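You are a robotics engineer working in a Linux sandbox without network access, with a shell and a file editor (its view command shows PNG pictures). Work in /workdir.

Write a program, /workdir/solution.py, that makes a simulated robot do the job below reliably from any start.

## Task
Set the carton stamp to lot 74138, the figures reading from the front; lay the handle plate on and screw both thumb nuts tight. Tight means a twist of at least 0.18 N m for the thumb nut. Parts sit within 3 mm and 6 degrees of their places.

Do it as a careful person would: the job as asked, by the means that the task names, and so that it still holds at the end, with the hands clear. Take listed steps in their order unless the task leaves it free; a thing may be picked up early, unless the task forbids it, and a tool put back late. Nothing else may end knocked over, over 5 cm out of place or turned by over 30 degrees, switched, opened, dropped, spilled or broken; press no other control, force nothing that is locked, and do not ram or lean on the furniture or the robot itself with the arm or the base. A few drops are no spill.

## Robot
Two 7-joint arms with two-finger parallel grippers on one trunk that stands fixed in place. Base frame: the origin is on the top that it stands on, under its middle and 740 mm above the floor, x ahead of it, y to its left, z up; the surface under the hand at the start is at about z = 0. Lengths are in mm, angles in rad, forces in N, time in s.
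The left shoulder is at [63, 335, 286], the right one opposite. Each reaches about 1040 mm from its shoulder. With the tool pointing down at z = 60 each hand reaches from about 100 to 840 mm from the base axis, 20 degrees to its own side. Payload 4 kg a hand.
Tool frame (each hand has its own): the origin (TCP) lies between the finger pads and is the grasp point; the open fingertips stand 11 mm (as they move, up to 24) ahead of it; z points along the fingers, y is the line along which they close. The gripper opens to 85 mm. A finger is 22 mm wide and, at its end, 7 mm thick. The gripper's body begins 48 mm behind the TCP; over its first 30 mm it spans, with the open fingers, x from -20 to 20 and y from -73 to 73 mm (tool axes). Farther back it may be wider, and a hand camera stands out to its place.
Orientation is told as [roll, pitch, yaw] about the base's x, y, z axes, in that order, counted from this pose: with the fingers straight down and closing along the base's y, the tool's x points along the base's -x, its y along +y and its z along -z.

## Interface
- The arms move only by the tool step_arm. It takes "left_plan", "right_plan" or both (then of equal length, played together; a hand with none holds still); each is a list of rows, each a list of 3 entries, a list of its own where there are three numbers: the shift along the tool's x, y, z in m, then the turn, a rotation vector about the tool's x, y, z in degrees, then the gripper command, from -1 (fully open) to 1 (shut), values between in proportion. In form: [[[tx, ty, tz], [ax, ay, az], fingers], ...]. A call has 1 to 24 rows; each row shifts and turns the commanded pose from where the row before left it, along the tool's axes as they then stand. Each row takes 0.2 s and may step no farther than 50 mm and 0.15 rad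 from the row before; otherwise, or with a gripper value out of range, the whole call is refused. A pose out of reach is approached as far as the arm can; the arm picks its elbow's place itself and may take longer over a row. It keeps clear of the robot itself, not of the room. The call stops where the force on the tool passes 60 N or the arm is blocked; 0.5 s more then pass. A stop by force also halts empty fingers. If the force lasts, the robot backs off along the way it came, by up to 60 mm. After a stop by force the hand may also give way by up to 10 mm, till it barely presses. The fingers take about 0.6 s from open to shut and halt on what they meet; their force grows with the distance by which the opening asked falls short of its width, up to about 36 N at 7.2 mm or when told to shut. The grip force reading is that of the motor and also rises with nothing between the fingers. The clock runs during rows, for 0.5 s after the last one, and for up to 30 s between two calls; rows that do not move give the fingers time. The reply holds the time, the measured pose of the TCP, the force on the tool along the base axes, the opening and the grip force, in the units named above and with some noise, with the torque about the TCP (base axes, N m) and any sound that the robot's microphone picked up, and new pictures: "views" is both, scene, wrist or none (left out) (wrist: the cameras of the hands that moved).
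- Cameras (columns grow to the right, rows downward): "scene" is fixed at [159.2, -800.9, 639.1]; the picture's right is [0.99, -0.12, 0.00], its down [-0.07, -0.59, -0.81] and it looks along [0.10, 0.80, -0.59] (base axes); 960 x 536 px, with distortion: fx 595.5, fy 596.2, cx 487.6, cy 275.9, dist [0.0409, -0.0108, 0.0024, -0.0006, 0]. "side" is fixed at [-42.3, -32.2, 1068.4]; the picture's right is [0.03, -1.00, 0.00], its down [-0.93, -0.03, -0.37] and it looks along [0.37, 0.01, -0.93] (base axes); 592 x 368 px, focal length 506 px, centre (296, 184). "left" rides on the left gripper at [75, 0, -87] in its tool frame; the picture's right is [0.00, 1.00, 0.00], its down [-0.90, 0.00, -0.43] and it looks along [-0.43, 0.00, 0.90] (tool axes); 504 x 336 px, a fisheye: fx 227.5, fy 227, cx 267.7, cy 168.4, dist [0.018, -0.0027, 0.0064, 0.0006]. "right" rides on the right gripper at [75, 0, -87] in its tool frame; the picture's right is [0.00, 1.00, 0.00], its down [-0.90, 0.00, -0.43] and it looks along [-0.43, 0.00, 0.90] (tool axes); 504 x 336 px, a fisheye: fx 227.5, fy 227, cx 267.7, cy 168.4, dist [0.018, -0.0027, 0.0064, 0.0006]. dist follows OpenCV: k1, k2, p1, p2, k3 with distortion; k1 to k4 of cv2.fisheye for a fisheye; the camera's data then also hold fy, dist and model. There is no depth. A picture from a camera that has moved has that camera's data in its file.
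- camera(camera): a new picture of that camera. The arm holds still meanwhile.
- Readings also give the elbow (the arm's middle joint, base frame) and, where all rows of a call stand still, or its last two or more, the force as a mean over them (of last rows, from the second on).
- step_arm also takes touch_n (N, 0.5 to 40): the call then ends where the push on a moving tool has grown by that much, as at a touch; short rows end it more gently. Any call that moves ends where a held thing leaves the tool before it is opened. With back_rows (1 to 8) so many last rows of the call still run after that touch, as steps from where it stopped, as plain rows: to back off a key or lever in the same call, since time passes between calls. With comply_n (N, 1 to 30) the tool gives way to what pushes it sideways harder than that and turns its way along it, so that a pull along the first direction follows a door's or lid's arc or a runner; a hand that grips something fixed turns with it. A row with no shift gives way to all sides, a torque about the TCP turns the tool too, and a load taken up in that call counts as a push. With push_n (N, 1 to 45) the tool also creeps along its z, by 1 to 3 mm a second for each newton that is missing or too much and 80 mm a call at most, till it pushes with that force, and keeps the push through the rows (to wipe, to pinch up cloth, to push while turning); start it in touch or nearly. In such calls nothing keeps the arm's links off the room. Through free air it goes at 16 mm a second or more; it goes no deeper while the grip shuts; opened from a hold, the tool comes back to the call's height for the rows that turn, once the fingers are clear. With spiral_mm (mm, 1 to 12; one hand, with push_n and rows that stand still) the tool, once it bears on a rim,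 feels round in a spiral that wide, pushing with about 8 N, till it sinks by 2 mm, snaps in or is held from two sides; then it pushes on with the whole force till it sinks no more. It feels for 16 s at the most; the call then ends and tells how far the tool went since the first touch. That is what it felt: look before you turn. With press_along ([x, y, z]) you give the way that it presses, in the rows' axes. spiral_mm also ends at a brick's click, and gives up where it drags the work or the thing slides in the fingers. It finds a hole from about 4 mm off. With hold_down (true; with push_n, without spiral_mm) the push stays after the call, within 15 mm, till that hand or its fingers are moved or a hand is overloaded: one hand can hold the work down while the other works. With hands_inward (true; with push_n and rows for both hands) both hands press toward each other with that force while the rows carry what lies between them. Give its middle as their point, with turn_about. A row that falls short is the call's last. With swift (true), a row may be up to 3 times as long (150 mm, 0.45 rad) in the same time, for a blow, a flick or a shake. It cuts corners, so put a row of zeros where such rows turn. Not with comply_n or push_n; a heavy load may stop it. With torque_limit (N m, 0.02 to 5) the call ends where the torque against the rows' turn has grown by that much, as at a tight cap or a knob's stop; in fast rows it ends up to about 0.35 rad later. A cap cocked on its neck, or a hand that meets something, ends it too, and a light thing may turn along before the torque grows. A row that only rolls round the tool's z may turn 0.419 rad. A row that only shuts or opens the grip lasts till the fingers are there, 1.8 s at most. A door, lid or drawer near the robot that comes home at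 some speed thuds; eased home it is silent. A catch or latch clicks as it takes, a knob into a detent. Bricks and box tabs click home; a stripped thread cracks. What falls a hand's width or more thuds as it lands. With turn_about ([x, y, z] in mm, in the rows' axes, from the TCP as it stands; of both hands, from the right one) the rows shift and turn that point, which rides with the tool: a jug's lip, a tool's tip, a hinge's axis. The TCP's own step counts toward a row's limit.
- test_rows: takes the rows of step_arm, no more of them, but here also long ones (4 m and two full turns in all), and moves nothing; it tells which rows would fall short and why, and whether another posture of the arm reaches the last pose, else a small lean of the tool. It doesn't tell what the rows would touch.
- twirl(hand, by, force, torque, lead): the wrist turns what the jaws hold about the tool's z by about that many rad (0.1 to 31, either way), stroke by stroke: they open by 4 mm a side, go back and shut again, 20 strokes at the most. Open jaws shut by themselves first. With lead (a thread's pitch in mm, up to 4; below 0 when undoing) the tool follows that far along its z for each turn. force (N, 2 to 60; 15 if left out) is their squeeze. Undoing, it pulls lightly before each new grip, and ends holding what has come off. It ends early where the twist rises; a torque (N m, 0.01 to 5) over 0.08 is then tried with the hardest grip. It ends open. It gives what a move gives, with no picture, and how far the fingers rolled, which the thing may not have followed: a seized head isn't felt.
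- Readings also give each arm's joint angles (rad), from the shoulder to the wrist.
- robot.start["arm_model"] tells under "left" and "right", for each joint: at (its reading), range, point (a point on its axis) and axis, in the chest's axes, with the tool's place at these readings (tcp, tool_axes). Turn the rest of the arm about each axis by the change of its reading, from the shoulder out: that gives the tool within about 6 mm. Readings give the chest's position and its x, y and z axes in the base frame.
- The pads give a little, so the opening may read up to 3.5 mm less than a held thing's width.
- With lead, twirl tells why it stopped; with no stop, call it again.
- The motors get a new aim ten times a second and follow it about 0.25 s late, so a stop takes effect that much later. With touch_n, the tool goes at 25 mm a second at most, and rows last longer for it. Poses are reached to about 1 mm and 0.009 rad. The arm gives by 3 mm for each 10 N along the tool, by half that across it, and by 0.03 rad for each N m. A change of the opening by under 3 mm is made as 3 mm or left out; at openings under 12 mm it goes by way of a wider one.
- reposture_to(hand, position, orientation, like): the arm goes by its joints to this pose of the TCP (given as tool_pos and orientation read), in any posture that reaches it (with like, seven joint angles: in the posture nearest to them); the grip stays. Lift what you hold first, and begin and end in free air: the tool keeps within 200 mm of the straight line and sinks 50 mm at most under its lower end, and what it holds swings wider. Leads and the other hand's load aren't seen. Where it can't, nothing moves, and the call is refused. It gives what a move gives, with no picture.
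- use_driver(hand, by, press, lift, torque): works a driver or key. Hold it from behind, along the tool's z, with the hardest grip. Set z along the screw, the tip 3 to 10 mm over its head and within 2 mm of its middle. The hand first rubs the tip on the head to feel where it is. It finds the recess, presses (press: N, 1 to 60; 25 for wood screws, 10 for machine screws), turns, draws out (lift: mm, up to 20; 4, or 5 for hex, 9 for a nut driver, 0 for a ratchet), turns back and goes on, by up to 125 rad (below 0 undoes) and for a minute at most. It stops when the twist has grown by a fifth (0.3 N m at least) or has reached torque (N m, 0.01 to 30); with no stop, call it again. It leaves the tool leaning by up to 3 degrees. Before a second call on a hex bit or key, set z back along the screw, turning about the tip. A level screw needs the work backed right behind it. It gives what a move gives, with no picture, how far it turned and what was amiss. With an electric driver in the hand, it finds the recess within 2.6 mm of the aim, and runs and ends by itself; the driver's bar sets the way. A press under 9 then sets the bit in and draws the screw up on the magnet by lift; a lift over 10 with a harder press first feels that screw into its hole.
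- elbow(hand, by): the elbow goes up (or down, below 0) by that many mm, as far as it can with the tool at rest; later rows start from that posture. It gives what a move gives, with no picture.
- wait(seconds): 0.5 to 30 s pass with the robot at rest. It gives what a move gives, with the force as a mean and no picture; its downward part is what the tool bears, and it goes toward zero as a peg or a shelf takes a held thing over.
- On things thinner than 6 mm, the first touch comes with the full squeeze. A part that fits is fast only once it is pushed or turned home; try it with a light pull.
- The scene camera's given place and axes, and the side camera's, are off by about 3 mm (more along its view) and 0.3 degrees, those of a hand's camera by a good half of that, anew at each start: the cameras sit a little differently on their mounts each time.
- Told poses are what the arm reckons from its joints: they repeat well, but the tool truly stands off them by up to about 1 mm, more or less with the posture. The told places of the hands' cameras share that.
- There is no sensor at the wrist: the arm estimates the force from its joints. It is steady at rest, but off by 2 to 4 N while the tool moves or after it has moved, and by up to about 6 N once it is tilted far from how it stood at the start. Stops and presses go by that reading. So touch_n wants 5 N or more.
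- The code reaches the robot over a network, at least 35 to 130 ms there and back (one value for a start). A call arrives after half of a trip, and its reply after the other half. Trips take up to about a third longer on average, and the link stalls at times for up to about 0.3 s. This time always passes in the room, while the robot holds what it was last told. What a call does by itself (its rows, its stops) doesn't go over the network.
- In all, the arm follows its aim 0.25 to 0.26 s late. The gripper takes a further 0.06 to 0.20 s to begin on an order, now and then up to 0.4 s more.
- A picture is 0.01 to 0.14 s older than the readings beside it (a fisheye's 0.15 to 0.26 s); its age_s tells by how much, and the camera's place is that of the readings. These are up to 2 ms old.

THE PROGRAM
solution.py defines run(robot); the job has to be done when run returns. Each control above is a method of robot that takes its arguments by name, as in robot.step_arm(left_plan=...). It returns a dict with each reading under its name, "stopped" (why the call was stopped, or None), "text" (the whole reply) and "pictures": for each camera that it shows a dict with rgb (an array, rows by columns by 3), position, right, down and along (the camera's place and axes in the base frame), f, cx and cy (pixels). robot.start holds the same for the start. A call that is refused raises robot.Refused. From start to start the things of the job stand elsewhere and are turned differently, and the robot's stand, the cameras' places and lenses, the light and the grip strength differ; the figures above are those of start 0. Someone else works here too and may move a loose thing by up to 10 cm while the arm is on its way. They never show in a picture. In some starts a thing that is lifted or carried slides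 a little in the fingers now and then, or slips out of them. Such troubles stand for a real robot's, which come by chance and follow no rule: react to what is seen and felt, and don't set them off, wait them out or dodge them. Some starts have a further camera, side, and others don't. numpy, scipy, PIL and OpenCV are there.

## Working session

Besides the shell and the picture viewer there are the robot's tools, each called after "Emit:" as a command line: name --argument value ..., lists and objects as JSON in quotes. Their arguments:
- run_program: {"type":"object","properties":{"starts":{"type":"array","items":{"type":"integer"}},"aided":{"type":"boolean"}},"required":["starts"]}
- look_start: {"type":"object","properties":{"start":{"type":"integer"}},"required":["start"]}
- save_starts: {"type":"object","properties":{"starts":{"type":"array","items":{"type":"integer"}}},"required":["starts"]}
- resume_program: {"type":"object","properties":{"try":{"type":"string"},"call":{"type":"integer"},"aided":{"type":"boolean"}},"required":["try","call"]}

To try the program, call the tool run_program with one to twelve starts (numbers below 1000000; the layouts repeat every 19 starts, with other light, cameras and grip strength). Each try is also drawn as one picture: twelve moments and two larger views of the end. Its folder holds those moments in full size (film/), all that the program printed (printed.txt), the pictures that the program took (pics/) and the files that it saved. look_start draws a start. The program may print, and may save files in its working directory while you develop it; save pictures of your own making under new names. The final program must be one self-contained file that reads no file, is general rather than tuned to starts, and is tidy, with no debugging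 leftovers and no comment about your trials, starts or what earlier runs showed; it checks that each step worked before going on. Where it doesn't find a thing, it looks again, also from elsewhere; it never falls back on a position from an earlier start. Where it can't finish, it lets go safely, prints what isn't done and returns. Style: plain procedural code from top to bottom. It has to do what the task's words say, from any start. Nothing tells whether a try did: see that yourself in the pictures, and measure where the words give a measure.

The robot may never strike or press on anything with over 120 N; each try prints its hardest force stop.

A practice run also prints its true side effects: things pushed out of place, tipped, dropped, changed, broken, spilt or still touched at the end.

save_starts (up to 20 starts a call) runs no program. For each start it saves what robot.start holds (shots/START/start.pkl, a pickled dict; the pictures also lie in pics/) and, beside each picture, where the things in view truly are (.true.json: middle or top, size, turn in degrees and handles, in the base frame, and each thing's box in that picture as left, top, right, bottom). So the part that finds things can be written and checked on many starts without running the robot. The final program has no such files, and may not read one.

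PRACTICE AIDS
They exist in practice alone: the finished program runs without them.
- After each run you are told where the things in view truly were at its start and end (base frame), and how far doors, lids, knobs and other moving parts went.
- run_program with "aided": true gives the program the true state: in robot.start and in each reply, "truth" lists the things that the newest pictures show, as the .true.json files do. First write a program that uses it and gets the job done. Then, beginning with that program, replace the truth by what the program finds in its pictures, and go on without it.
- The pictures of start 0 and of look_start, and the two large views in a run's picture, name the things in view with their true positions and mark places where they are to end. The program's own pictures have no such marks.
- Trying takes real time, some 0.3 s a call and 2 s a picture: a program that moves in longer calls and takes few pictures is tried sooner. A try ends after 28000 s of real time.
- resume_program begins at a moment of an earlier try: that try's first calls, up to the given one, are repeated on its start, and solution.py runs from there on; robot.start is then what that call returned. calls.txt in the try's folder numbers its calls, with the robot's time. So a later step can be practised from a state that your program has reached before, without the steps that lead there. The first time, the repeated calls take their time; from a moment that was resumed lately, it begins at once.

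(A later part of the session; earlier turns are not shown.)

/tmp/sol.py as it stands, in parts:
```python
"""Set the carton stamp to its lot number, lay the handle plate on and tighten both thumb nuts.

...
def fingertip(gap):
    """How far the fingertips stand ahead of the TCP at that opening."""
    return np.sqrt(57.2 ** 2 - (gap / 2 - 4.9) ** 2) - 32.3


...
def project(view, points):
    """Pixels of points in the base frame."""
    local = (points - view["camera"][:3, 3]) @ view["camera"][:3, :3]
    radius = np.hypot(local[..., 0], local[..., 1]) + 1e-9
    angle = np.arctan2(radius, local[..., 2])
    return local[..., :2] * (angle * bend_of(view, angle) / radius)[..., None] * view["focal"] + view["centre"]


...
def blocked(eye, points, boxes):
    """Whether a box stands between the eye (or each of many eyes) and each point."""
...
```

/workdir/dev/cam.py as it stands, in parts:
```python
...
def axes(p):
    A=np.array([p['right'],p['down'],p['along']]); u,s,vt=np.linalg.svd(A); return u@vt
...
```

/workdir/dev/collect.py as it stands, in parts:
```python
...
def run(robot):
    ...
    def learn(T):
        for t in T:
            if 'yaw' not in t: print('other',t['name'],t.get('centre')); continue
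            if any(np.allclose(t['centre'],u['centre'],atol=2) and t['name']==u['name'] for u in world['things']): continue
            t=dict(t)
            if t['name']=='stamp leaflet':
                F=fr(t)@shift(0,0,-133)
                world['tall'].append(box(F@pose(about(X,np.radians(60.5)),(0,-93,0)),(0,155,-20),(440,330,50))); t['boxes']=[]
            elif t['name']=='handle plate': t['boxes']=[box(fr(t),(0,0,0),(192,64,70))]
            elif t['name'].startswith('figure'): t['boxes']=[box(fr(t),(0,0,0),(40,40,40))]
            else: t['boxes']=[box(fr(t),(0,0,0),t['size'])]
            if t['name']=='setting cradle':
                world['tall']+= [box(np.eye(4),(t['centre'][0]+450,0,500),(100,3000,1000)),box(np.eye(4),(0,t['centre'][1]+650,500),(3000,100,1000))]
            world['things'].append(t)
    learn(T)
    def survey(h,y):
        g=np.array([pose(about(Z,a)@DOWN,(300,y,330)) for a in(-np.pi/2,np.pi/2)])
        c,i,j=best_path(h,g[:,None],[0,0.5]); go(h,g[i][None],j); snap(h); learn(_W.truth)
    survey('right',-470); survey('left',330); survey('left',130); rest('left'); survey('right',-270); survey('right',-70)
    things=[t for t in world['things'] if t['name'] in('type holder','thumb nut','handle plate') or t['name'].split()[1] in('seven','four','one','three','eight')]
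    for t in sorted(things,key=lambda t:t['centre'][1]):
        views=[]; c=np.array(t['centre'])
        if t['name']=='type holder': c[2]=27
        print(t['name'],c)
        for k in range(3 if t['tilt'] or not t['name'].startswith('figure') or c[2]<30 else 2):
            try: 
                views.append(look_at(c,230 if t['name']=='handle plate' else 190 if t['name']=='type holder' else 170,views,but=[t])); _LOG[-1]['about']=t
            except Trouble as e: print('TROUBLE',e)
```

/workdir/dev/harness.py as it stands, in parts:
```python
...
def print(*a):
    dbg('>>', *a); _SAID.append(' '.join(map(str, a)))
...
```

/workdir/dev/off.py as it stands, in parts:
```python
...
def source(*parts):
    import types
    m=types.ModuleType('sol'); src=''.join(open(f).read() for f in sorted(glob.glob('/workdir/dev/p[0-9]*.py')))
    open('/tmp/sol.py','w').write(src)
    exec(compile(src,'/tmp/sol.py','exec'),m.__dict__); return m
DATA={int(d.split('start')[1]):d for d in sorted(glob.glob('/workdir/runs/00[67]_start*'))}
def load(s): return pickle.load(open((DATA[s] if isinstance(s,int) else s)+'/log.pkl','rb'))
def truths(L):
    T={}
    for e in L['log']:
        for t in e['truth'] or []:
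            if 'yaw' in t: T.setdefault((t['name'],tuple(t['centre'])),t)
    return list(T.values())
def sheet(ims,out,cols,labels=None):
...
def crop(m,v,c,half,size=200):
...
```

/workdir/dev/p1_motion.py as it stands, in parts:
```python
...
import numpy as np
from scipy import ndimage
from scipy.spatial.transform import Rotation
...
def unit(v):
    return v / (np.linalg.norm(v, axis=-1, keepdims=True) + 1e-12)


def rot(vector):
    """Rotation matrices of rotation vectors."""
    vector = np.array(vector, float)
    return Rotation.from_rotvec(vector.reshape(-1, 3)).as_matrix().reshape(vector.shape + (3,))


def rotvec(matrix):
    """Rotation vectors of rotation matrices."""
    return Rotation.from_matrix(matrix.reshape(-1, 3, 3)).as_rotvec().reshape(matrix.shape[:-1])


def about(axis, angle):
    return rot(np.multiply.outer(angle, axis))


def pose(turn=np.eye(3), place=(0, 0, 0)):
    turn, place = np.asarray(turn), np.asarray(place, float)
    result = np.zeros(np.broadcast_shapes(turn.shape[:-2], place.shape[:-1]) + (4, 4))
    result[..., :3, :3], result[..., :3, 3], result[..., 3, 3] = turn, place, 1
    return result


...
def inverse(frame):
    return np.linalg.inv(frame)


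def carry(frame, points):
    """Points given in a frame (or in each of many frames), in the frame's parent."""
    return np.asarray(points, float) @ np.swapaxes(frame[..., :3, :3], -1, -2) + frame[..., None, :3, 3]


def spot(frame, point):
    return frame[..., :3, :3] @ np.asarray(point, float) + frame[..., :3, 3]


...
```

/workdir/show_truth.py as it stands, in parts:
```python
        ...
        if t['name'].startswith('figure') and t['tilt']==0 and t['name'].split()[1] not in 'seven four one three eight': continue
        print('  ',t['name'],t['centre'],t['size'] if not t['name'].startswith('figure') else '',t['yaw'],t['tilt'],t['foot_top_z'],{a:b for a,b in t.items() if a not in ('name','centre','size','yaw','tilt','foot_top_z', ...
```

View /workdir/v1.png

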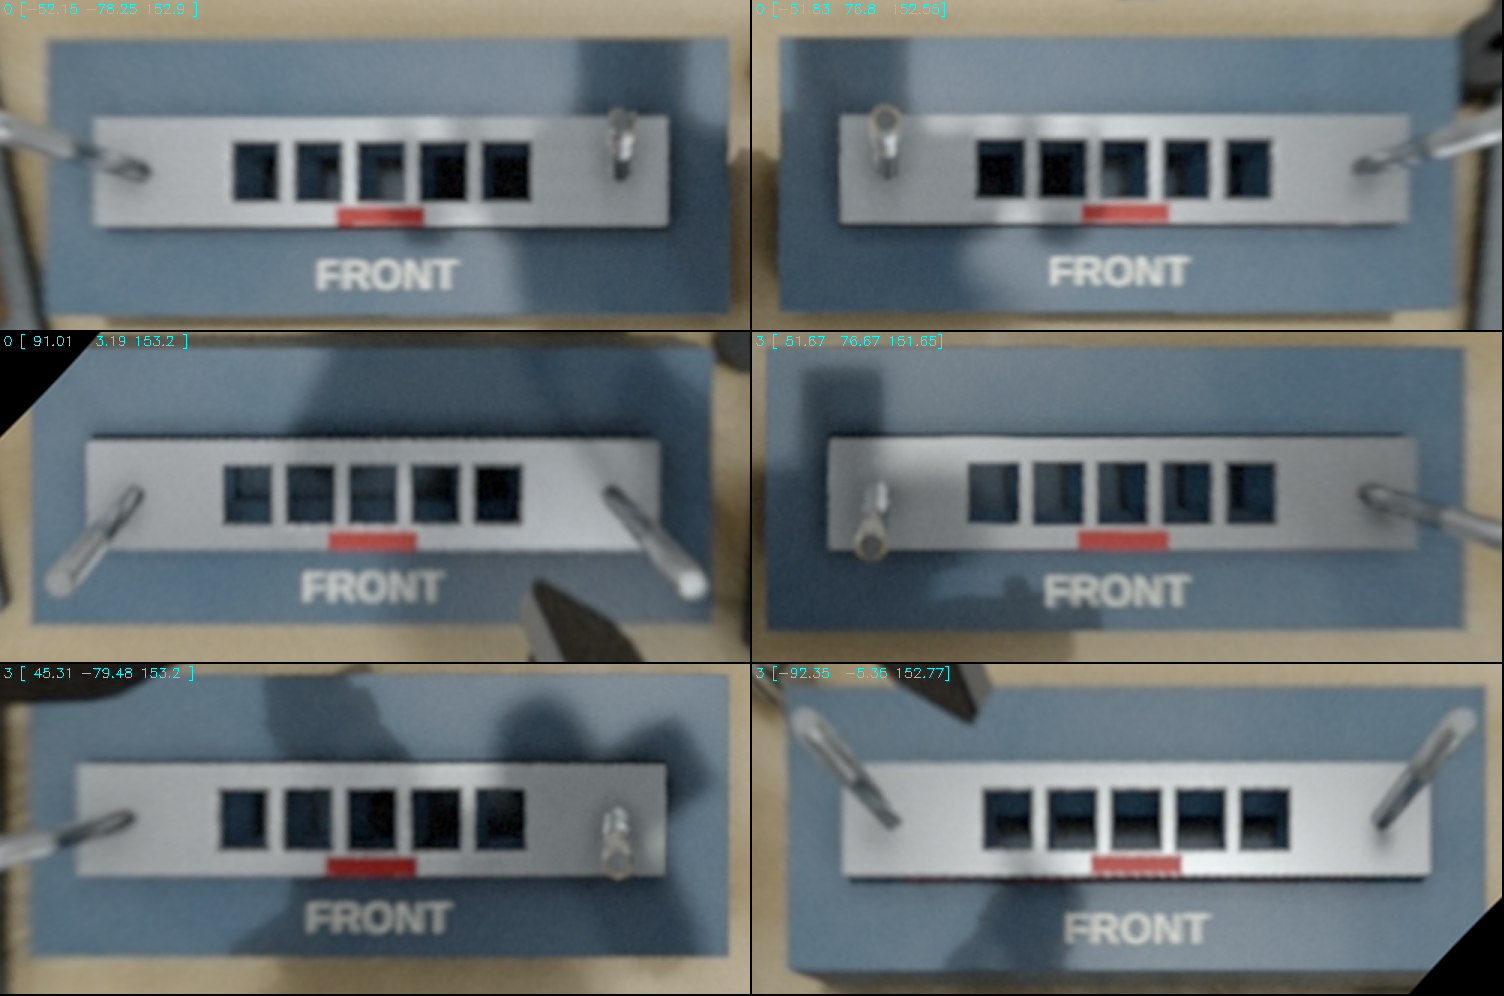

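```bash
cd /workdir; sed -i 's/^from scipy import ndimage$/from scipy import ndimage\nfrom scipy.spatial import ConvexHull/' dev/p1_motion.py
cat > dev/p3_shapes.py <<'E'
# ---------------------------------------------------------------- shapes, and fitting them to pictures

def cuboid(width, depth, bottom, top, x=0.0, y=0.0):
    return np.array(list(itertools.product((x - width / 2, x + width / 2), (y - depth / 2, y + depth / 2), (bottom, top))))


def ring(diameter, z, x=0.0, y=0.0, sides=24):
    angles = np.arange(sides) * 2 * np.pi / sides
    return np.column_stack([x + diameter / 2 * np.cos(angles), y + diameter / 2 * np.sin(angles), np.full(sides, z)])


def lathe(*profile, x=0.0, y=0.0):
    """The corners of a round body, from its (diameter, z) pairs."""
    return np.vstack([ring(diameter, z, x, y) for diameter, z in profile])


def oblong(width, depth, z, x=0.0, y=0.0):
    return cuboid(width, depth, z, z, x, y)[[0, 4, 6, 2]]


def along_edge(a, b, normals, spacing):
    """Rows of point, direction, the two face normals and length, for pieces of an edge."""
    count = max(1, round(np.linalg.norm(b - a) / spacing))
    return [np.r_[a + (b - a) * (i + 0.5) / count, unit(b - a), normals[0], normals[1], np.linalg.norm(b - a) / count]
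            for i in range(count)]


def make_shape(parts, outlines=(), spacing=3.0):
    """A shape from convex parts (corners, paint) and flat outlines drawn on it, counter-clockwise from outside."""
    edges, patches, paints, planes = [], [], [], []
    for corners, paint in parts:
        hull = ConvexHull(corners)
        normals = hull.equations[:, :3]
        planes.append(np.unique(hull.equations.round(5), axis=0))
        for i, (triangle, neighbours) in enumerate(zip(hull.simplices, hull.neighbors)):
            for k, j in enumerate(neighbours):
                if i < j and normals[i] @ normals[j] < 0.9999:
                    edges += along_edge(*corners[np.delete(triangle, k)], normals[[i, j]], spacing)
        triangles = corners[hull.simplices]
        sides = triangles[:, 1:] - triangles[:, :1]
        areas = np.linalg.norm(np.cross(sides[:, 0], sides[:, 1]), axis=1) / 2
        order = np.lexsort(normals.round(3).T)
        count = int(areas.sum() / (1.6 * spacing) ** 2) + 12
        which = order[np.searchsorted(np.cumsum(areas[order]), (np.arange(count) + 0.5) * areas.sum() / count)]
        shares = np.outer(np.arange(count) + 0.5, [0.7548777, 0.5698403]) % 1
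        shares = np.where(shares.sum(1, keepdims=True) > 1, 1 - shares, shares)
        points = triangles[which, 0] + np.einsum("ns,nsi->ni", shares, sides[which])
        patches.append(np.column_stack([points, normals[which], np.full(count, areas.sum() / count)]))
        paints += [paint] * count
    for corners in outlines:
        normal = unit(np.cross(corners[1] - corners[0], corners[2] - corners[1]))
        for a, b in zip(corners, np.roll(corners, -1, 0)):
            edges += along_edge(a, b, (normal, normal), spacing)
    edges, patches = np.array(edges), np.vstack(patches)
    bare = ~inside(planes, patches[:, :3] + 0.3 * patches[:, 3:6])
    edges = edges[~inside(planes, edges[:, :3] + 0.1 * (edges[:, 6:9] + edges[:, 9:12]))]
    return dict(edges=edges, patches=patches[bare], paints=np.array(paints)[bare], planes=planes,
                corners=[corners for corners, _ in parts])


def inside(planes, points):
    return np.any([(points @ part[:, :3].T + part[:, 3]).max(-1) < 0 for part in planes], 0)


def hidden_by(planes, eye, points):
    """Whether one of the convex parts stands between the eye and each point."""
    hidden = np.zeros(len(points), bool)
    for part in planes:
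        start, speed = part[:, :3] @ eye + part[:, 3] + 0.2, (points - eye) @ part[:, :3].T + 1e-9
        crossing = -start / speed
        enter, leave = np.where(speed < 0, crossing, -np.inf).max(1), np.where(speed > 0, crossing, np.inf).min(1)
        hidden |= (enter < leave) & (enter < 1) & (leave > 0)
    return hidden


def sample(image, pixels):
    flat = pixels.reshape(len(pixels), -1, 2).astype(np.float32)
    return cv2.remap(image, flat, None, cv2.INTER_LINEAR).reshape(pixels.shape[:-1] + image.shape[2:])


def seen_edges(shape, frame, view, screens):
    """The pieces of edge that a view shows of the shape in that pose."""
    edges, eye = shape["edges"], view["camera"][:3, 3]
    local = spot(inverse(frame), eye)
    sights = unit(local - edges[:, :3])
    one, two = (sights * edges[:, 6:9]).sum(1), (sights * edges[:, 9:12]).sum(1)
    sharp = (edges[:, 6:9] * edges[:, 9:12]).sum(1)
    sharp = (sharp < 0.6) | (sharp > 0.9999)
    edges = edges[((one * two < 0) | (sharp & (np.minimum(one, two) > 0.15))) & (np.maximum(one, two) > 0.15 * sharp)]
    points = carry(frame, edges[:, :3])
    shown = ~hidden_by(shape["planes"], local, edges[:, :3]) & ~blocked(eye, points, screens)
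    return edges[shown & (sample(view["open"], project(view, points)) > 0.99)] if len(edges) else edges


def edge_offsets(shape, frame, view, reach, screens=()):
    """For each visible piece of edge: its point, its normal in the picture, how far off the picture's edge lies, and its strength."""
    edges = seen_edges(shape, frame, view, screens)
    if not len(edges):
        return edges, edges[:, :3], edges[:, :2], edges[:, 0], edges[:, 0]
    points = carry(frame, edges[:, :3])
    pixels = project(view, points)
    along = project(view, points + edges[:, 3:6] @ frame[:3, :3].T * 0.1) - pixels
    length = np.linalg.norm(along, axis=1) * 10 * edges[:, 12]
    along = unit(along)
    across = along[:, ::-1] * [-1, 1]
    steps = np.arange(-reach - 1, reach + 1.1, 0.5)
    grid = pixels[:, None, None] + steps[:, None, None] * across[:, None, None] + np.array([[-1], [0], [1]]) * along[:, None, None]
    profile = sample(view["smooth"], grid).mean(2)
    slopes = np.linalg.norm(profile[:, 2:] - profile[:, :-2], axis=2)
    peaks = (slopes[:, 1:-1] >= slopes[:, 2:]) & (slopes[:, 1:-1] >= slopes[:, :-2])
    contrast = slopes[:, 1:-1] / (profile[:, 2:-2].mean(2) + 25)
    strength = peaks * contrast ** 2 / (contrast ** 2 + 0.08 ** 2)
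    best = (strength * np.exp(-(steps[2:-2] / reach) ** 2 / 1.5)).argmax(1)
    before, peak, after = (slopes[np.arange(len(best)), best + i] for i in range(3))
    offsets = steps[2:-2][best] + np.clip(0.25 * (after - before) / (2 * peak - before - after + 1e-6), -0.25, 0.25)
    return edges, points, across, offsets, strength[np.arange(len(best)), best] * np.minimum(length, 6)


def motion_rates(view, points, across, frame):
    """How fast the points cross their edges in the picture as the frame shifts along and turns about its own axes."""
    pixels = project(view, points)
    rates = np.column_stack([((project(view, points + 0.01 * axis) - pixels) * across).sum(1) * 100 for axis in frame[:3, :3].T])
    return np.hstack([rates, np.cross(carry(inverse(frame), points), rates)])


def align(shape, frame, views, reaches=(4, 3, 2, 2, 1.5, 1.5), slack=(30, 30, 30, 1, 1, 1), screens=()):
    """Fit a shape's edges to the pictures; slack tells how far it may be off along and about its axes.

    Returns the pose and the share of the edges' length that is found in the pictures."""
    first, stiffness = frame, 1 / np.square(slack)
    for reach in reaches:
        away = inverse(first) @ frame
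        matrix, pull = np.diag(stiffness), -stiffness * np.r_[away[:3, 3], rotvec(away[:3, :3])]
        found = total = 1e-6
        for view in views:
            edges, points, across, offsets, strength = edge_offsets(shape, frame, view, reach, screens)
            weights = strength / (1 + (3 * offsets / reach) ** 2)
            rates = motion_rates(view, points, across, frame)
            matrix, pull = matrix + rates.T * weights @ rates, pull + rates.T @ (weights * offsets)
            found += (strength * np.exp(-offsets ** 2)).sum()
            total += np.minimum(edges[:, 12] * view["focal"][0] / np.linalg.norm(points - view["camera"][:3, 3], axis=1), 6).sum()
        step = np.linalg.solve(matrix, pull)
        frame = frame @ pose(rot(step[3:]), step[:3])
    return frame, found / max(total, 20)


E
cat >> dev/off.py <<'E'
def prep(m,v):
    v=dict(v); v['smooth']=cv2.GaussianBlur(v['rgb'].astype(np.float32),(0,0),0.6)
    o=np.zeros(v['rgb'].shape[:2],np.float32); o[3:-3,3:-3]=1
    yy,xx=np.mgrid[:336,:504]; o[np.hypot(xx-v['centre'][0],yy-v['centre'][1])>255]=0
    v['open']=o; return v
def draw(m,shape,F,v,half,size=200,centre=None,gamma=0.75,mark=True):
    im,to=crop(m,v,F[:3,3] if centre is None else centre,half,size); im=np.ascontiguousarray((255*(im/255.)**gamma).astype(np.uint8))
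    e=m.seen_edges(shape,F,v,[])
    if mark:
      for p in to(m.carry(F,e[:,:3])): cv2.circle(im,tuple((p*16).round().astype(int)),8,(0,255,0),-1,cv2.LINE_AA,4)
    return im
E
cat > /tmp/a.py <<'E'
import sys; sys.path.insert(0,'dev')
from off import *
m=source()
def holder(w=16.2,d=20.2,p=21,W=192,D=36):
    return m.make_shape([(m.cuboid(W,D,-3,0),'steel')],[m.oblong(w,d,0,x=p*i) for i in range(-2,3)])
H=holder()
res=[]
for s in DATA:
    L=load(s)
    es=[e for e in L['log'] if e.get('about',{}).get('name')=='type holder']
    if not es: continue
    c=np.array(es[0]['about']['centre']);c[2]=27
    F0=m.pose(m.about(m.Z,-np.pi/2),c)
    out=[]
    for e in es:
        v=prep(m,e['view'])
        F,q=m.align(H,F0,[v],(5,5,4,3,2,2,1.5,1.5),slack=(30,30,30,.003,.003,1))
        d=F[:3,3]-c
        out.append(f"{d} tool{v['tool'][:3,:3].T@d} q{q:.2f}")
        ed,pts,ac,off,st=m.edge_offsets(H,F,v,1.5)
        r=m.motion_rates(v,pts,ac,F)
        for a,rr,o,w in zip(ed,r,off,st):
            if a[2]<-0.1 or abs(a[5])>.5 or w<1: continue
            slot=abs(a[0])<55 and abs(a[1])<12
            if abs(a[3])>.5: res.append((('slot' if slot else 'rim')+'y',o/rr[1]*np.sign(a[1])))
            else: res.append((('slot' if slot else 'rim')+'x',o/rr[0]*np.sign(a[0]-(21*round(a[0]/21) if slot else 0))))
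    print(s,es[0]['view']['hand'][0],' | '.join(out))
for k in sorted({r[0] for r in res}): x=[r[1] for r in res if r[0]==k]; print(k,np.median(x),np.std(x),len(x))
E
python /tmp/a.py
```

```text
0 r [-1.83 -1.58 -0.68] tool[ 1.83 -1.58  0.68] q0.84 | [-0.45 -0.14 -2.18] tool[ 0.44 -0.14  2.18] q0.84 | [ 0.23  0.76 -0.88] tool[ 0.77 -0.17  0.88] q0.74
2 r [ 0.24  1.75 -0.59] tool[ 1.64 -0.66  0.59] q0.74 | [ 1.45  1.6  -1.5 ] tool[2.11 0.47 1.5 ] q0.86 | [ 0.96 -1.31 -0.95] tool[ 1.62 -0.17  0.95] q0.86
1 r [ 0.26 -0.13 -1.52] tool[-0.26 -0.13  1.52] q0.81 | [ 0.28  0.98 -1.11] tool[-0.27  0.99  1.11] q0.81 | [ 0.22  0.12 -1.26] tool[0.21 0.14 1.26] q0.74
10 r [ 0.97 -0.79  0.71] tool[ 0.2  -1.23 -0.7 ] q0.89 | [ 0.88 -1.48  0.9 ] tool[ 0.84 -1.51 -0.89] q0.73 | [0.93 0.99 0.91] tool[ 0.94 -0.98 -0.92] q0.81
11 r [3.21 0.07 2.34] tool[ 3.22 -0.08 -2.33] q0.72 | [1.5  2.43 2.47] tool[ 2.85  0.1  -2.48] q0.84 | [-2.1  -0.02  2.8 ] tool[ 2.1  -0.01 -2.8 ] q0.84
12 r [0.58 2.69 1.36] tool[ 2.63 -0.83 -1.35] q0.75 | [ 0.17 -0.13  2.39] tool[-0.02  0.22 -2.39] q0.67 | [ 2.27 -2.29  0.94] tool[ 3.12 -0.81 -0.94] q0.86
14 r [-0.21 -1.18  3.6 ] tool[ 0.93  0.78 -3.59] q0.84 | [ 1.35 -0.67  4.23] tool[ 1.36  0.7  -4.22] q0.83 | [-1.38 -0.13  3.52] tool[ 0.8   1.14 -3.52] q0.73
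15 r [ 0.19  0.82 -0.73] tool[-0.81  0.24  0.72] q0.90 | [ 0.58  0.54 -0.62] tool[-0.76 -0.23  0.62] q0.74 | [-1.27 -1.26 -0.47] tool[-1.28  1.25  0.47] q0.80
3 r [2.3  3.23 3.5 ] tool[ 2.3  -3.22 -3.51] q0.83 | [ 3.91 -0.42  3.29] tool[ 2.31 -3.2  -3.28] q0.86 | [ 1.15 -3.05  3.65] tool[ 2.05 -2.53 -3.66] q0.70
4 r [-1.51 -2.27  2.18] tool[ 2.27  1.51 -2.17] q0.75 | [-0.87 -2.94  1.81] tool[ 2.95  0.85 -1.81] q0.75 | [ 2.62 -0.09  1.58] tool[ 2.22  1.39 -1.58] q0.85
5 r [ 0.4   2.32 -0.34] tool[-0.81 -2.21  0.34] q0.73 | [-2.2   1.08 -0.58] tool[-1.35 -2.04  0.58] q0.87 | [2.18 0.24 0.2 ] tool[-0.24 -2.18 -0.21] q0.70
6 r [-2.44 -1.4  -0.49] tool[-1.41 -2.43  0.49] q0.74 | [-1.21 -0.44 -0.75] tool[-0.44 -1.21  0.75] q0.75 | [-0.17  2.27  1.26] tool[-1.31 -1.87 -1.25] q0.85
7 r [-1.19 -0.99  1.81] tool[ 1.19 -1.   -1.8 ] q0.86 | [-1.07 -0.69  2.2 ] tool[ 1.07 -0.7  -2.2 ] q0.84 | [-0.99  1.56  1.33] tool[ 0.86 -1.64 -1.33] q0.75
9 r [ 0.65 -3.83  2.57] tool[ 3.   -2.47 -2.57] q0.84 | [ 3.71 -0.63  3.33] tool[ 2.42 -2.87 -3.33] q0.73 | [-1.42  2.74  2.85] tool[ 1.67 -2.59 -2.86] q0.87
rimx -0.09507924185709046 0.48307772821625133 897
rimy 0.13960846863723092 0.21590973538736474 4574
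slotx 0.17771304904810184 0.22081258913337842 2923
sloty 0.10469464762716746 0.22025407956846685 2093
```

```bash
cd /workdir; cat > /tmp/a.py <<'E'
import sys; sys.path.insert(0,'dev')
from off import *
m=source()
ims=[];lab=[]
for s in (1,3,7,14):
    L=load(s)
    vs=[e['view'] for e in L['log'] if e['view']['hand']=='right']
    med=np.median([v['rgb'] for v in vs],0)
    v=prep(m,vs[0])
    for im,name in((med,'median'),(vs[6]['rgb'],'one')):
        im=255*(im/255.)**0.55
        big=cv2.resize(im[180:300,115:420].astype(np.uint8),None,fx=2.5,fy=2.5,interpolation=cv2.INTER_CUBIC)
        if name=='one':
          tip=m.fingertip(85)
          for sg in(1,-1):
            c=m.cuboid(22,7,tip-37.5,tip,0,sg*46)
            for p in m.project(v,m.carry(v['tool'],c)):
                cv2.circle(big,tuple((((p-[115,180]+.5)*2.5-.5)*16).round().astype(int)),24,(0,255,0),-1,cv2.LINE_AA,4)
        ims.append(big);lab.append(f'{s} {name} {v["gap"]}')
sheet(ims,'v1.png',2,lab)
E
python /tmp/a.py
```

```text
(no output)
```

View /workdir/v1.png

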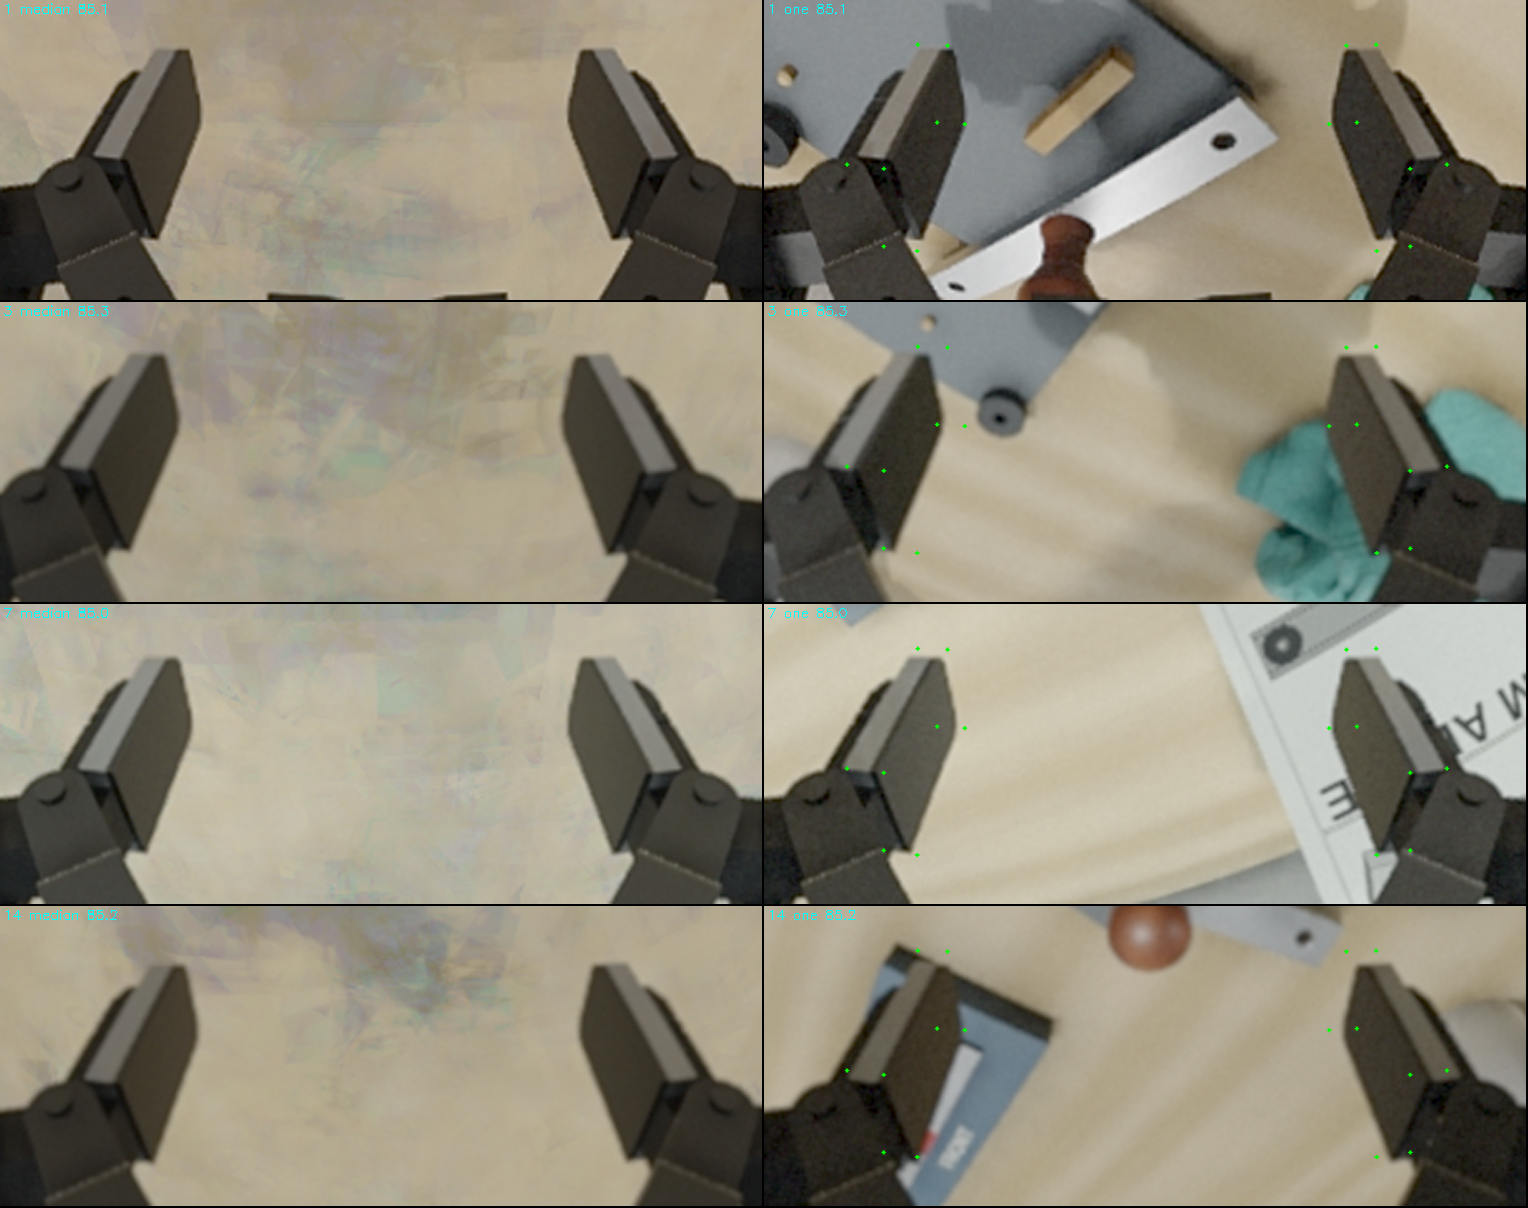

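```bash
cd /workdir; cat > /tmp/a.py <<'E'
import sys; sys.path.insert(0,'dev')
from off import *
m=source()
H=m.make_shape([(m.cuboid(192,36.2,-3,0),'steel')],[m.oblong(16.5,20.4,0,x=21*i) for i in range(-2,3)])
def pads(gap,th=7.5,w=22,dz=0,dg=0):
    tip=m.fingertip(gap)+dz
    S=m.make_shape([(m.cuboid(w,th,tip-37.5,tip,0,sg*(gap/2+dg+th/2)),'dark') for sg in(1,-1)],spacing=1.5)
    e=S['edges']; S['edges']=e[(e[:,2]>tip-30)&((np.abs(e[:,1])<gap/2+dg+th-.1)|(e[:,2]>tip-8))]
    return S
res=[];D=[];E=[]
for s in DATA:
    L=load(s)
    es=[e for e in L['log'] if e.get('about',{}).get('name')=='type holder']
    vs=[e['view'] for e in L['log'] if e['view']['hand']=='right']
    v=dict(vs[0],rgb=np.median([v['rgb'] for v in vs[:7]],0),tool=np.eye(4),camera=m.NOMINAL_MOUNT); v=prep(m,v)
    P=pads(85.2)
    F,q=m.align(P,np.eye(4),[v],(10,10,8,6,4,3,2,2,1.5,1.5),slack=(5,5,5,1e-4,1e-4,1e-4))
    ed,pts,ac,off,st=m.edge_offsets(P,F,v,1.5); r=m.motion_rates(v,pts,ac,F)
    for a,rr,o,w in zip(ed,r,off,st):
        res.append((f"dir{np.abs(a[3:6]).argmax()} x{a[0]:.0f}" if abs(a[3])<.5 else 'dir0',('out' if abs(a[1])>49 else 'in' if abs(a[1])<43 else 'mid'),o*np.sign(rr[:3]@((a[6:9]+a[9:12]))) ))
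    mount=m.inverse(F)@m.NOMINAL_MOUNT
    c=np.array(es[0]['about']['centre']);c[2]=27
    F0=m.pose(m.about(m.Z,-np.pi/2),c); out=[]
    for e in es:
        v=prep(m,e['view']); v['camera']=v['tool']@mount
        G,q2=m.align(H,F0,[v],(5,5,4,3,2,2,1.5,1.5),slack=(30,30,30,.003,.003,1))
        d=v['tool'][:3,:3].T@(G[:3,3]-c); out.append(str(d)); E.append(d)
    print(s,F[:3,3],f'q{q:.2f}',' '.join(out)); D.append(F[:3,3])
print(np.mean(D,0),np.std(D,0),np.mean(E,0),np.std(E,0))
for k in sorted({r[:2] for r in res}): x=[r[2] for r in res if r[:2]==k]; print(k,np.median(x).round(2),np.std(x).round(2),len(x))
E
python /tmp/a.py
```

```text
0 [ 2.72 -0.66  1.63] q0.43 [-0.96 -0.86 -0.73] [-2.34  0.48  0.74] [-1.99  0.45 -0.63]
2 [ 2.68 -0.16  1.5 ] q0.36 [-1.09 -0.56 -0.73] [-0.58  0.64  0.18] [-1.07 -0.04 -0.39]
1 [0.01 0.43 2.25] q0.41 [-0.32 -0.5  -0.61] [-0.36  0.46 -0.93] [ 0.16 -0.37 -0.83]
10 [ 1.37 -0.98 -0.1 ] q0.36 [-1.22 -0.25 -0.49] [-0.6  -0.63 -0.56] [-0.5   0.07 -0.62]
11 [ 3.07  0.8  -2.36] q0.35 [ 0.07 -0.89  0.18] [-0.25 -0.76 -0.06] [-1.03 -0.72 -0.22]
12 [ 3.22 -0.36 -1.  ] q0.36 [-0.63 -0.51 -0.22] [ 0.33 -0.87  0.36] [-0.14 -0.4   0.07]
14 [ 2.48  1.39 -3.25] q0.42 [-1.64 -0.62 -0.16] [-1.2  -0.59 -0.76] [-1.69 -0.28 -0.15]
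15 [-0.29  0.85  0.68] q0.36 [-0.57 -0.61  0.14] [-0.5  -1.12  0.09] [-1.07  0.46 -0.02]
3 [ 3.57 -3.05 -2.93] q0.39 [-1.34 -0.08 -0.37] [-1.29 -0.18 -0.25] [-1.69  0.25 -0.42]
4 [ 3.62  1.3  -1.22] q0.37 [-1.37  0.29 -0.75] [-0.67 -0.48 -0.46] [-1.45  0.17 -0.05]
5 [ 0.3  -1.75  0.96] q0.36 [-1.2  -0.44 -0.45] [-1.72 -0.2  -0.06] [-0.79 -0.9  -0.39]
6 [-0.59 -1.66  1.08] q0.35 [-0.84 -0.84 -0.44] [ 0.14  0.48 -0.2 ] [-1.27 -1.07 -0.7 ]
7 [ 1.89 -0.77 -1.07] q0.36 [-0.76 -0.15 -0.51] [-0.88 -0.02 -0.88] [-1.08 -0.95 -0.09]
9 [ 2.77 -2.22 -2.91] q0.38 [ 0.17 -0.25  0.51] [-0.4  -0.6  -0.29] [-1.14 -0.4   0.11]
[ 1.92 -0.49 -0.48] [1.43 1.31 1.81] [-0.87 -0.32 -0.29] [0.61 0.48 0.38]
('dir0', 'in') 0.02 0.41 420
('dir1 x11', 'mid') 0.3 0.93 112
('dir1 x11', 'out') 0.43 0.8 28
('dir2 x-11', 'in') 0.57 0.4 560
('dir2 x11', 'in') -1.06 0.87 560
('dir2 x11', 'out') -0.01 1.2 140
```

```bash
cd /workdir; cat > /tmp/a.py <<'E'
import sys; sys.path.insert(0,'dev')
from off import *
m=source()
H=m.make_shape([(m.cuboid(192,36.2,-3,0),'steel')],[m.oblong(16.5,20.4,0,x=21*i) for i in range(-2,3)])
def pads(gap,th=7.5,w=22,dz=0,dg=0):
    tip=m.fingertip(gap)+dz
    S=m.make_shape([(m.cuboid(w,th,tip-37.5,tip,0,sg*(gap/2+dg+th/2)),'dark') for sg in(1,-1)],spacing=1.5)
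    e=S['edges']; S['edges']=e[(e[:,2]>tip-8)|((e[:,0]<0)&(e[:,2]>tip-30))]
    return S
res=[];ims=[]
for s in DATA:
    L=load(s)
    es=[e for e in L['log'] if e.get('about',{}).get('name')=='type holder']
    c=np.array(es[0]['about']['centre']);c[2]=27
    F0=m.pose(m.about(m.Z,-np.pi/2),c)
    vs=[e['view'] for e in L['log'] if e['view']['hand']=='right']
    v0=dict(vs[0],rgb=np.median([v['rgb'] for v in vs[:9]],0),tool=np.eye(4),camera=m.NOMINAL_MOUNT); v0=prep(m,v0)
    P=pads(85.2)
    F,q=m.align(P,np.eye(4),[v0],(10,10,8,6,4,3,2,2,1.5,1.5),slack=(5,5,5,1e-4,1e-4,1e-4))
    mount=m.inverse(F)@m.NOMINAL_MOUNT
    V=[prep(m,e['view']) for e in es]
    for reach in(3,2,2,1.5,1.5):
        away=m.inverse(m.NOMINAL_MOUNT)@mount; st_=1/np.square([3,3,3,.0006,.0006,.0006])
        A=np.diag(st_);b=-st_*np.r_[away[:3,3],m.rotvec(away[:3,:3])]
        for v in V:
            v['camera']=v['tool']@mount
            ed,pts,ac,off,st=m.edge_offsets(H,F0,v,reach); w=st/(1+(3*off/reach)**2)*0.05
            r=-m.motion_rates(v,pts,ac,v['camera']); A+=r.T*w@r; b+=r.T@(w*off)
        d=np.linalg.solve(A,b); mount=mount@m.pose(m.rot(d[3:]),d[:3])
    away=m.inverse(m.NOMINAL_MOUNT)@mount
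    v0['camera']=mount
    ed,pts,ac,off,st=m.edge_offsets(P,np.eye(4),v0,3); r=m.motion_rates(v0,pts,ac,np.eye(4))
    for a,rr,o,w in zip(ed,r,off,st):
        res.append((f"dir{np.abs(a[3:6]).argmax()} x{a[0]:.0f}" if abs(a[3])<.5 else 'dir0',('out' if abs(a[1])>49 else 'in' if abs(a[1])<43 else 'mid'),np.sign(a[1]),o,rr[:3]))
    print(s,away[:3,3],m.rotvec(away[:3,:3])*1000,q)
    if s in(1,7):
      for sg in(1,-1): ims.append(draw(m,P,np.eye(4),v0,25,380,centre=(0,sg*46,-5),gamma=.5))
for k in sorted({r[:3] for r in res}): x=[r[3] for r in res if r[:3]==k]; print(k,np.median(x).round(2),np.std(x).round(2),len(x),np.mean([r[4] for r in res if r[:3]==k],0))
sheet(ims,'v1.png',4)
E
python /tmp/a.py
```

```text
0 [ 0.65  1.68 -1.66] [-0.01 -0.06  0.45] 0.5146782504525992
2 [0.1  1.85 0.5 ] [-0.02 -0.05  0.18] 0.5022539540992145
1 [-0.15  0.46 -1.85] [ 0.01  0.01 -0.07] 0.5170599630054418
10 [1.36 0.27 1.13] [ 0.01  0.04 -0.05] 0.5187147670607074
11 [-0.07  1.16  3.12] [-0.05 -0.04 -0.06] 0.5232102446078304
12 [0.89 2.16 2.14] [-0.03  0.06  0.08] 0.5085394132878547
14 [-0.99 -0.58  3.42] [ 0.02 -0.03  0.02] 0.5243759131388467
15 [-0.25 -0.84 -0.43] [ 0.01  0.05 -0.22] 0.5155450144416234
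3 [3.07 0.58 3.56] [ 0.   -0.01  0.13] 0.5157228773123291
4 [-1.25  1.25  3.21] [-0.02  0.12 -0.31] 0.5184980395661548
5 [ 2.29 -0.71 -0.62] [-0.    0.14 -0.32] 0.5177852051620554
6 [ 1.88 -1.36  0.03] [-0.   -0.01  0.14] 0.5017508284009262
7 [1.1  0.14 2.16] [-0.   -0.01  0.17] 0.5155532400751245
9 [2.23 0.92 2.46] [-0.   -0.03  0.  ] 0.5175116504715176
('dir0', 'in', np.float64(-1.0)) 0.84 0.82 210 [-0.    1.62  0.73]
('dir0', 'in', np.float64(1.0)) -0.39 0.74 210 [ 0.   -1.64  0.71]
('dir1 x11', 'mid', np.float64(-1.0)) 2.46 2.13 56 [-1.57  0.   -1.02]
('dir1 x11', 'mid', np.float64(1.0)) 2.25 1.8 56 [-1.58  0.   -1.03]
('dir1 x11', 'out', np.float64(-1.0)) -0.02 2.06 14 [-1.56  0.   -1.01]
('dir1 x11', 'out', np.float64(1.0)) 2.55 1.82 14 [-1.56  0.   -1.02]
('dir2 x-11', 'in', np.float64(-1.0)) -0.28 0.67 280 [ 0.86 -1.68 -0.  ]
('dir2 x-11', 'in', np.float64(1.0)) -0.82 0.36 280 [-0.84 -1.7   0.  ]
('dir2 x11', 'in', np.float64(-1.0)) -1.11 1.41 70 [-1.09  1.59 -0.  ]
('dir2 x11', 'in', np.float64(1.0)) -1.18 1.37 70 [-1.07 -1.61  0.  ]
('dir2 x11', 'out', np.float64(-1.0)) -2.0 1.53 70 [ 1.19 -1.47 -0.  ]
('dir2 x11', 'out', np.float64(1.0)) -1.35 0.75 70 [1.17 1.5  0.  ]/workdir/dev/off.py:40: RuntimeWarning: invalid value encountered in sqrt
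  im,to=crop(m,v,F[:3,3] if centre is None else centre,half,size); im=np.ascontiguousarray((255*(im/255.)**gamma).astype(np.uint8))
/workdir/dev/off.py:40: RuntimeWarning: invalid value encountered in cast
  im,to=crop(m,v,F[:3,3] if centre is None else centre,half,size); im=np.ascontiguousarray((255*(im/255.)**gamma).astype(np.uint8))
```

View /workdir/v1.png

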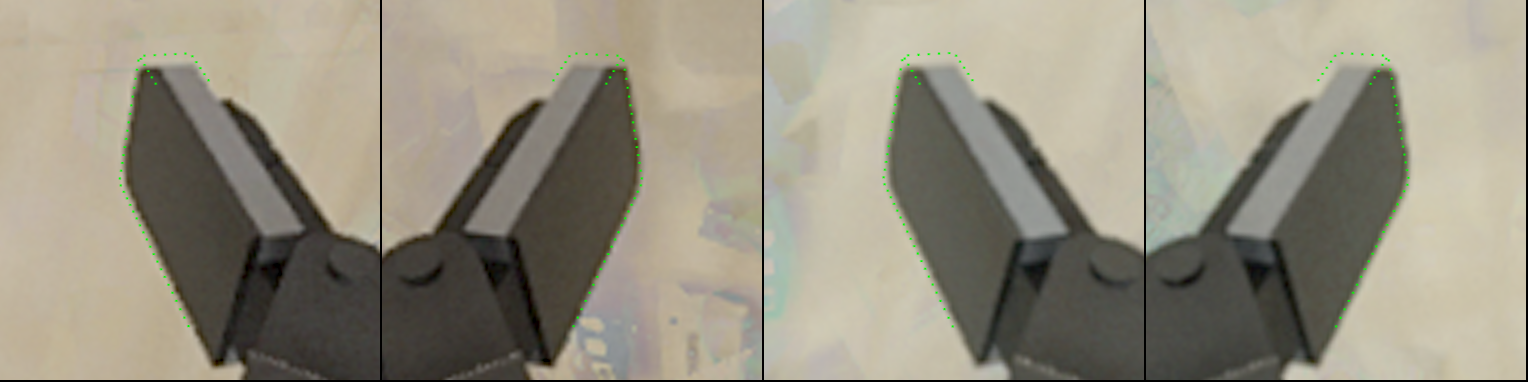

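```bash
cd /workdir; cat > /tmp/a.py <<'E'
import sys; sys.path.insert(0,'dev')
from off import *
m=source()
def feat(rgb):
    l=np.log(cv2.GaussianBlur(rgb.astype(np.float32),(0,0),0.8)+4)
    return np.dstack([l[...,0]-l[...,2],l[...,1]-(l[...,0]+l[...,2])/2,l.mean(2)])
def ref(f):
    s=f[20:200:3,90:420:3].reshape(-1,3); s=s[(s[:,2]>3.6)&(s[:,0]>0.2)&(s[:,0]<1.0)]
    s=s[s[:,2]>np.percentile(s[:,2],50)]
    return np.median(s,0)
S={}
rng=np.random.default_rng(0)
for s in DATA:
    L=load(s);T=truths(L)
    for k,e in enumerate(L['log']):
        v=e['view'];f=feat(v['rgb']);f=f-ref(f)
        def add(n,P):
            uv=m.project(v,np.array(P,float)); ok=(uv[:,0]>70)&(uv[:,0]<450)&(uv[:,1]>5)&(uv[:,1]<190)
            if ok.any(): S.setdefault(n,[]).append(m.sample(f.astype(np.float32),uv[ok]))
        for t in e['truth']:
            if 'yaw' not in t: continue
            F=m.pose(m.about(m.Z,np.radians(t['yaw'])),t['centre']); n=t['name']
            if n.startswith('figure') and t['tilt']==90: add('type',[np.array(t['centre'])+[0,0,t['foot_top_z'][1]/2-2]])
            if n.startswith('figure') and t['tilt']==180: add('rubber',m.carry(F,[(4,0,-0)])+[0,0,19])
            if n=='setting cradle': add('cradle',m.carry(F,[(x,35,11) for x in(-60,-30,0,30,60)])); add('table',m.carry(F,[(x,-70,-12) for x in(-100,-60,-30,0,30,60,100)]))
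            if n=='type holder': add('holder',m.carry(F,[(x,0,-14) for x in(-62,62)]))
            if n=='stamp parts board': add('board',m.carry(F,[(x,y,-1) for x in(-90,0,90) for y in(-50,0)]))
            if n=='thumb nut' and t['tilt']==0: add('nut',m.carry(F,[(x,y,7) for x in(-6,6) for y in(-6,6)]))
            if n=='handle plate' and t['tilt']==0: add('knob',m.carry(F,[(x,y,16) for x in(-6,6) for y in(-6,6)])); add('plate',m.carry(F,[(x,0,-24) for x in(-60,60)]))
            if n=='type rack': add('rackwood',m.carry(F,[(x,0,11) for x in(-50,0,50)]))
            if n=='stamp leaflet': add('leaflet',m.carry(F,[(x,-85,-120) for x in(-150,0,150)]))
cols=[(255,255,255),(255,0,0),(0,0,255),(255,200,0),(0,255,255),(0,255,0),(255,0,255),(255,120,120),(120,120,255),(160,110,0),(128,128,128)]
A=np.zeros((600,750,3),np.uint8);B=A.copy()
for (n,x),c in zip(sorted(S.items(),key=lambda a:['type','rubber','cradle','table','holder','board','nut','knob','plate','rackwood','leaflet'].index(a[0])),cols):
    x=np.vstack(x); print(n,len(x),*[np.percentile(x[:,i],[5,25,50,75,95]) for i in range(3)])
    for p in x[rng.permutation(len(x))[:400]]:
        cv2.circle(A,(int(420+p[0]*300),int(150-p[2]*170)),1,c,-1);cv2.circle(B,(int(420+p[0]*300),int(150-p[1]*700)),1,c,-1)
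    cv2.putText(A,n,(660,20+18*cols.index(c)),0,.5,c)
sheet([A,B],'v1.png',2,['warmth vs light','warmth vs green'])
E
python /tmp/a.py
```

```text
type 134 [-0.3  -0.26 -0.24 -0.23 -0.21] [-0.04 -0.03 -0.02 -0.02 -0.01] [-0.35 -0.08  0.17  0.26  0.32]
rubber 24 [0.11 0.31 0.51 0.72 0.97] [-0.48 -0.41 -0.32 -0.24 -0.18] [-1.53 -1.16 -0.64 -0.48 -0.3 ]
cradle 420 [-0.92 -0.77 -0.66 -0.58 -0.51] [-0.05 -0.04 -0.03 -0.01  0.01] [-1.26 -0.43 -0.33 -0.24 -0.14]
table 565 [-0.08 -0.03 -0.01  0.04  0.15] [-0.02 -0.01  0.    0.02  0.04] [-0.73 -0.23 -0.04  0.01  0.06]
holder 150 [-0.44 -0.39 -0.37 -0.35 -0.3 ] [-0.07 -0.06 -0.05 -0.05 -0.04] [-0.39 -0.13  0.18  0.48  0.63]
board 616 [-0.59 -0.49 -0.45 -0.42 -0.34] [-0.06 -0.04 -0.03 -0.03 -0.01] [-1.49 -0.71 -0.4  -0.33 -0.23]
nut 572 [-0.54 -0.43 -0.39 -0.35 -0.29] [-0.06 -0.05 -0.04 -0.03 -0.  ] [-2.18 -1.43 -1.01 -0.78 -0.58]
knob 121 [0.03 0.42 0.59 0.75 1.  ] [-0.22 -0.18 -0.16 -0.14 -0.11] [-1.54 -1.15 -0.87 -0.65 -0.25]
plate 79 [-0.42 -0.37 -0.35 -0.34 -0.27] [-0.07 -0.06 -0.05 -0.04 -0.03] [-0.42 -0.12  0.09  0.34  0.58]
rackwood 307 [0.01 0.06 0.1  0.24 0.4 ] [-0.01  0.    0.01  0.05  0.08] [-0.84 -0.46 -0.06 -0.01  0.05]
leaflet 156 [-0.32 -0.29 -0.27 -0.26 -0.24] [-0.06 -0.05 -0.04 -0.04 -0.03] [0.05 0.11 0.15 0.19 0.23]
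```

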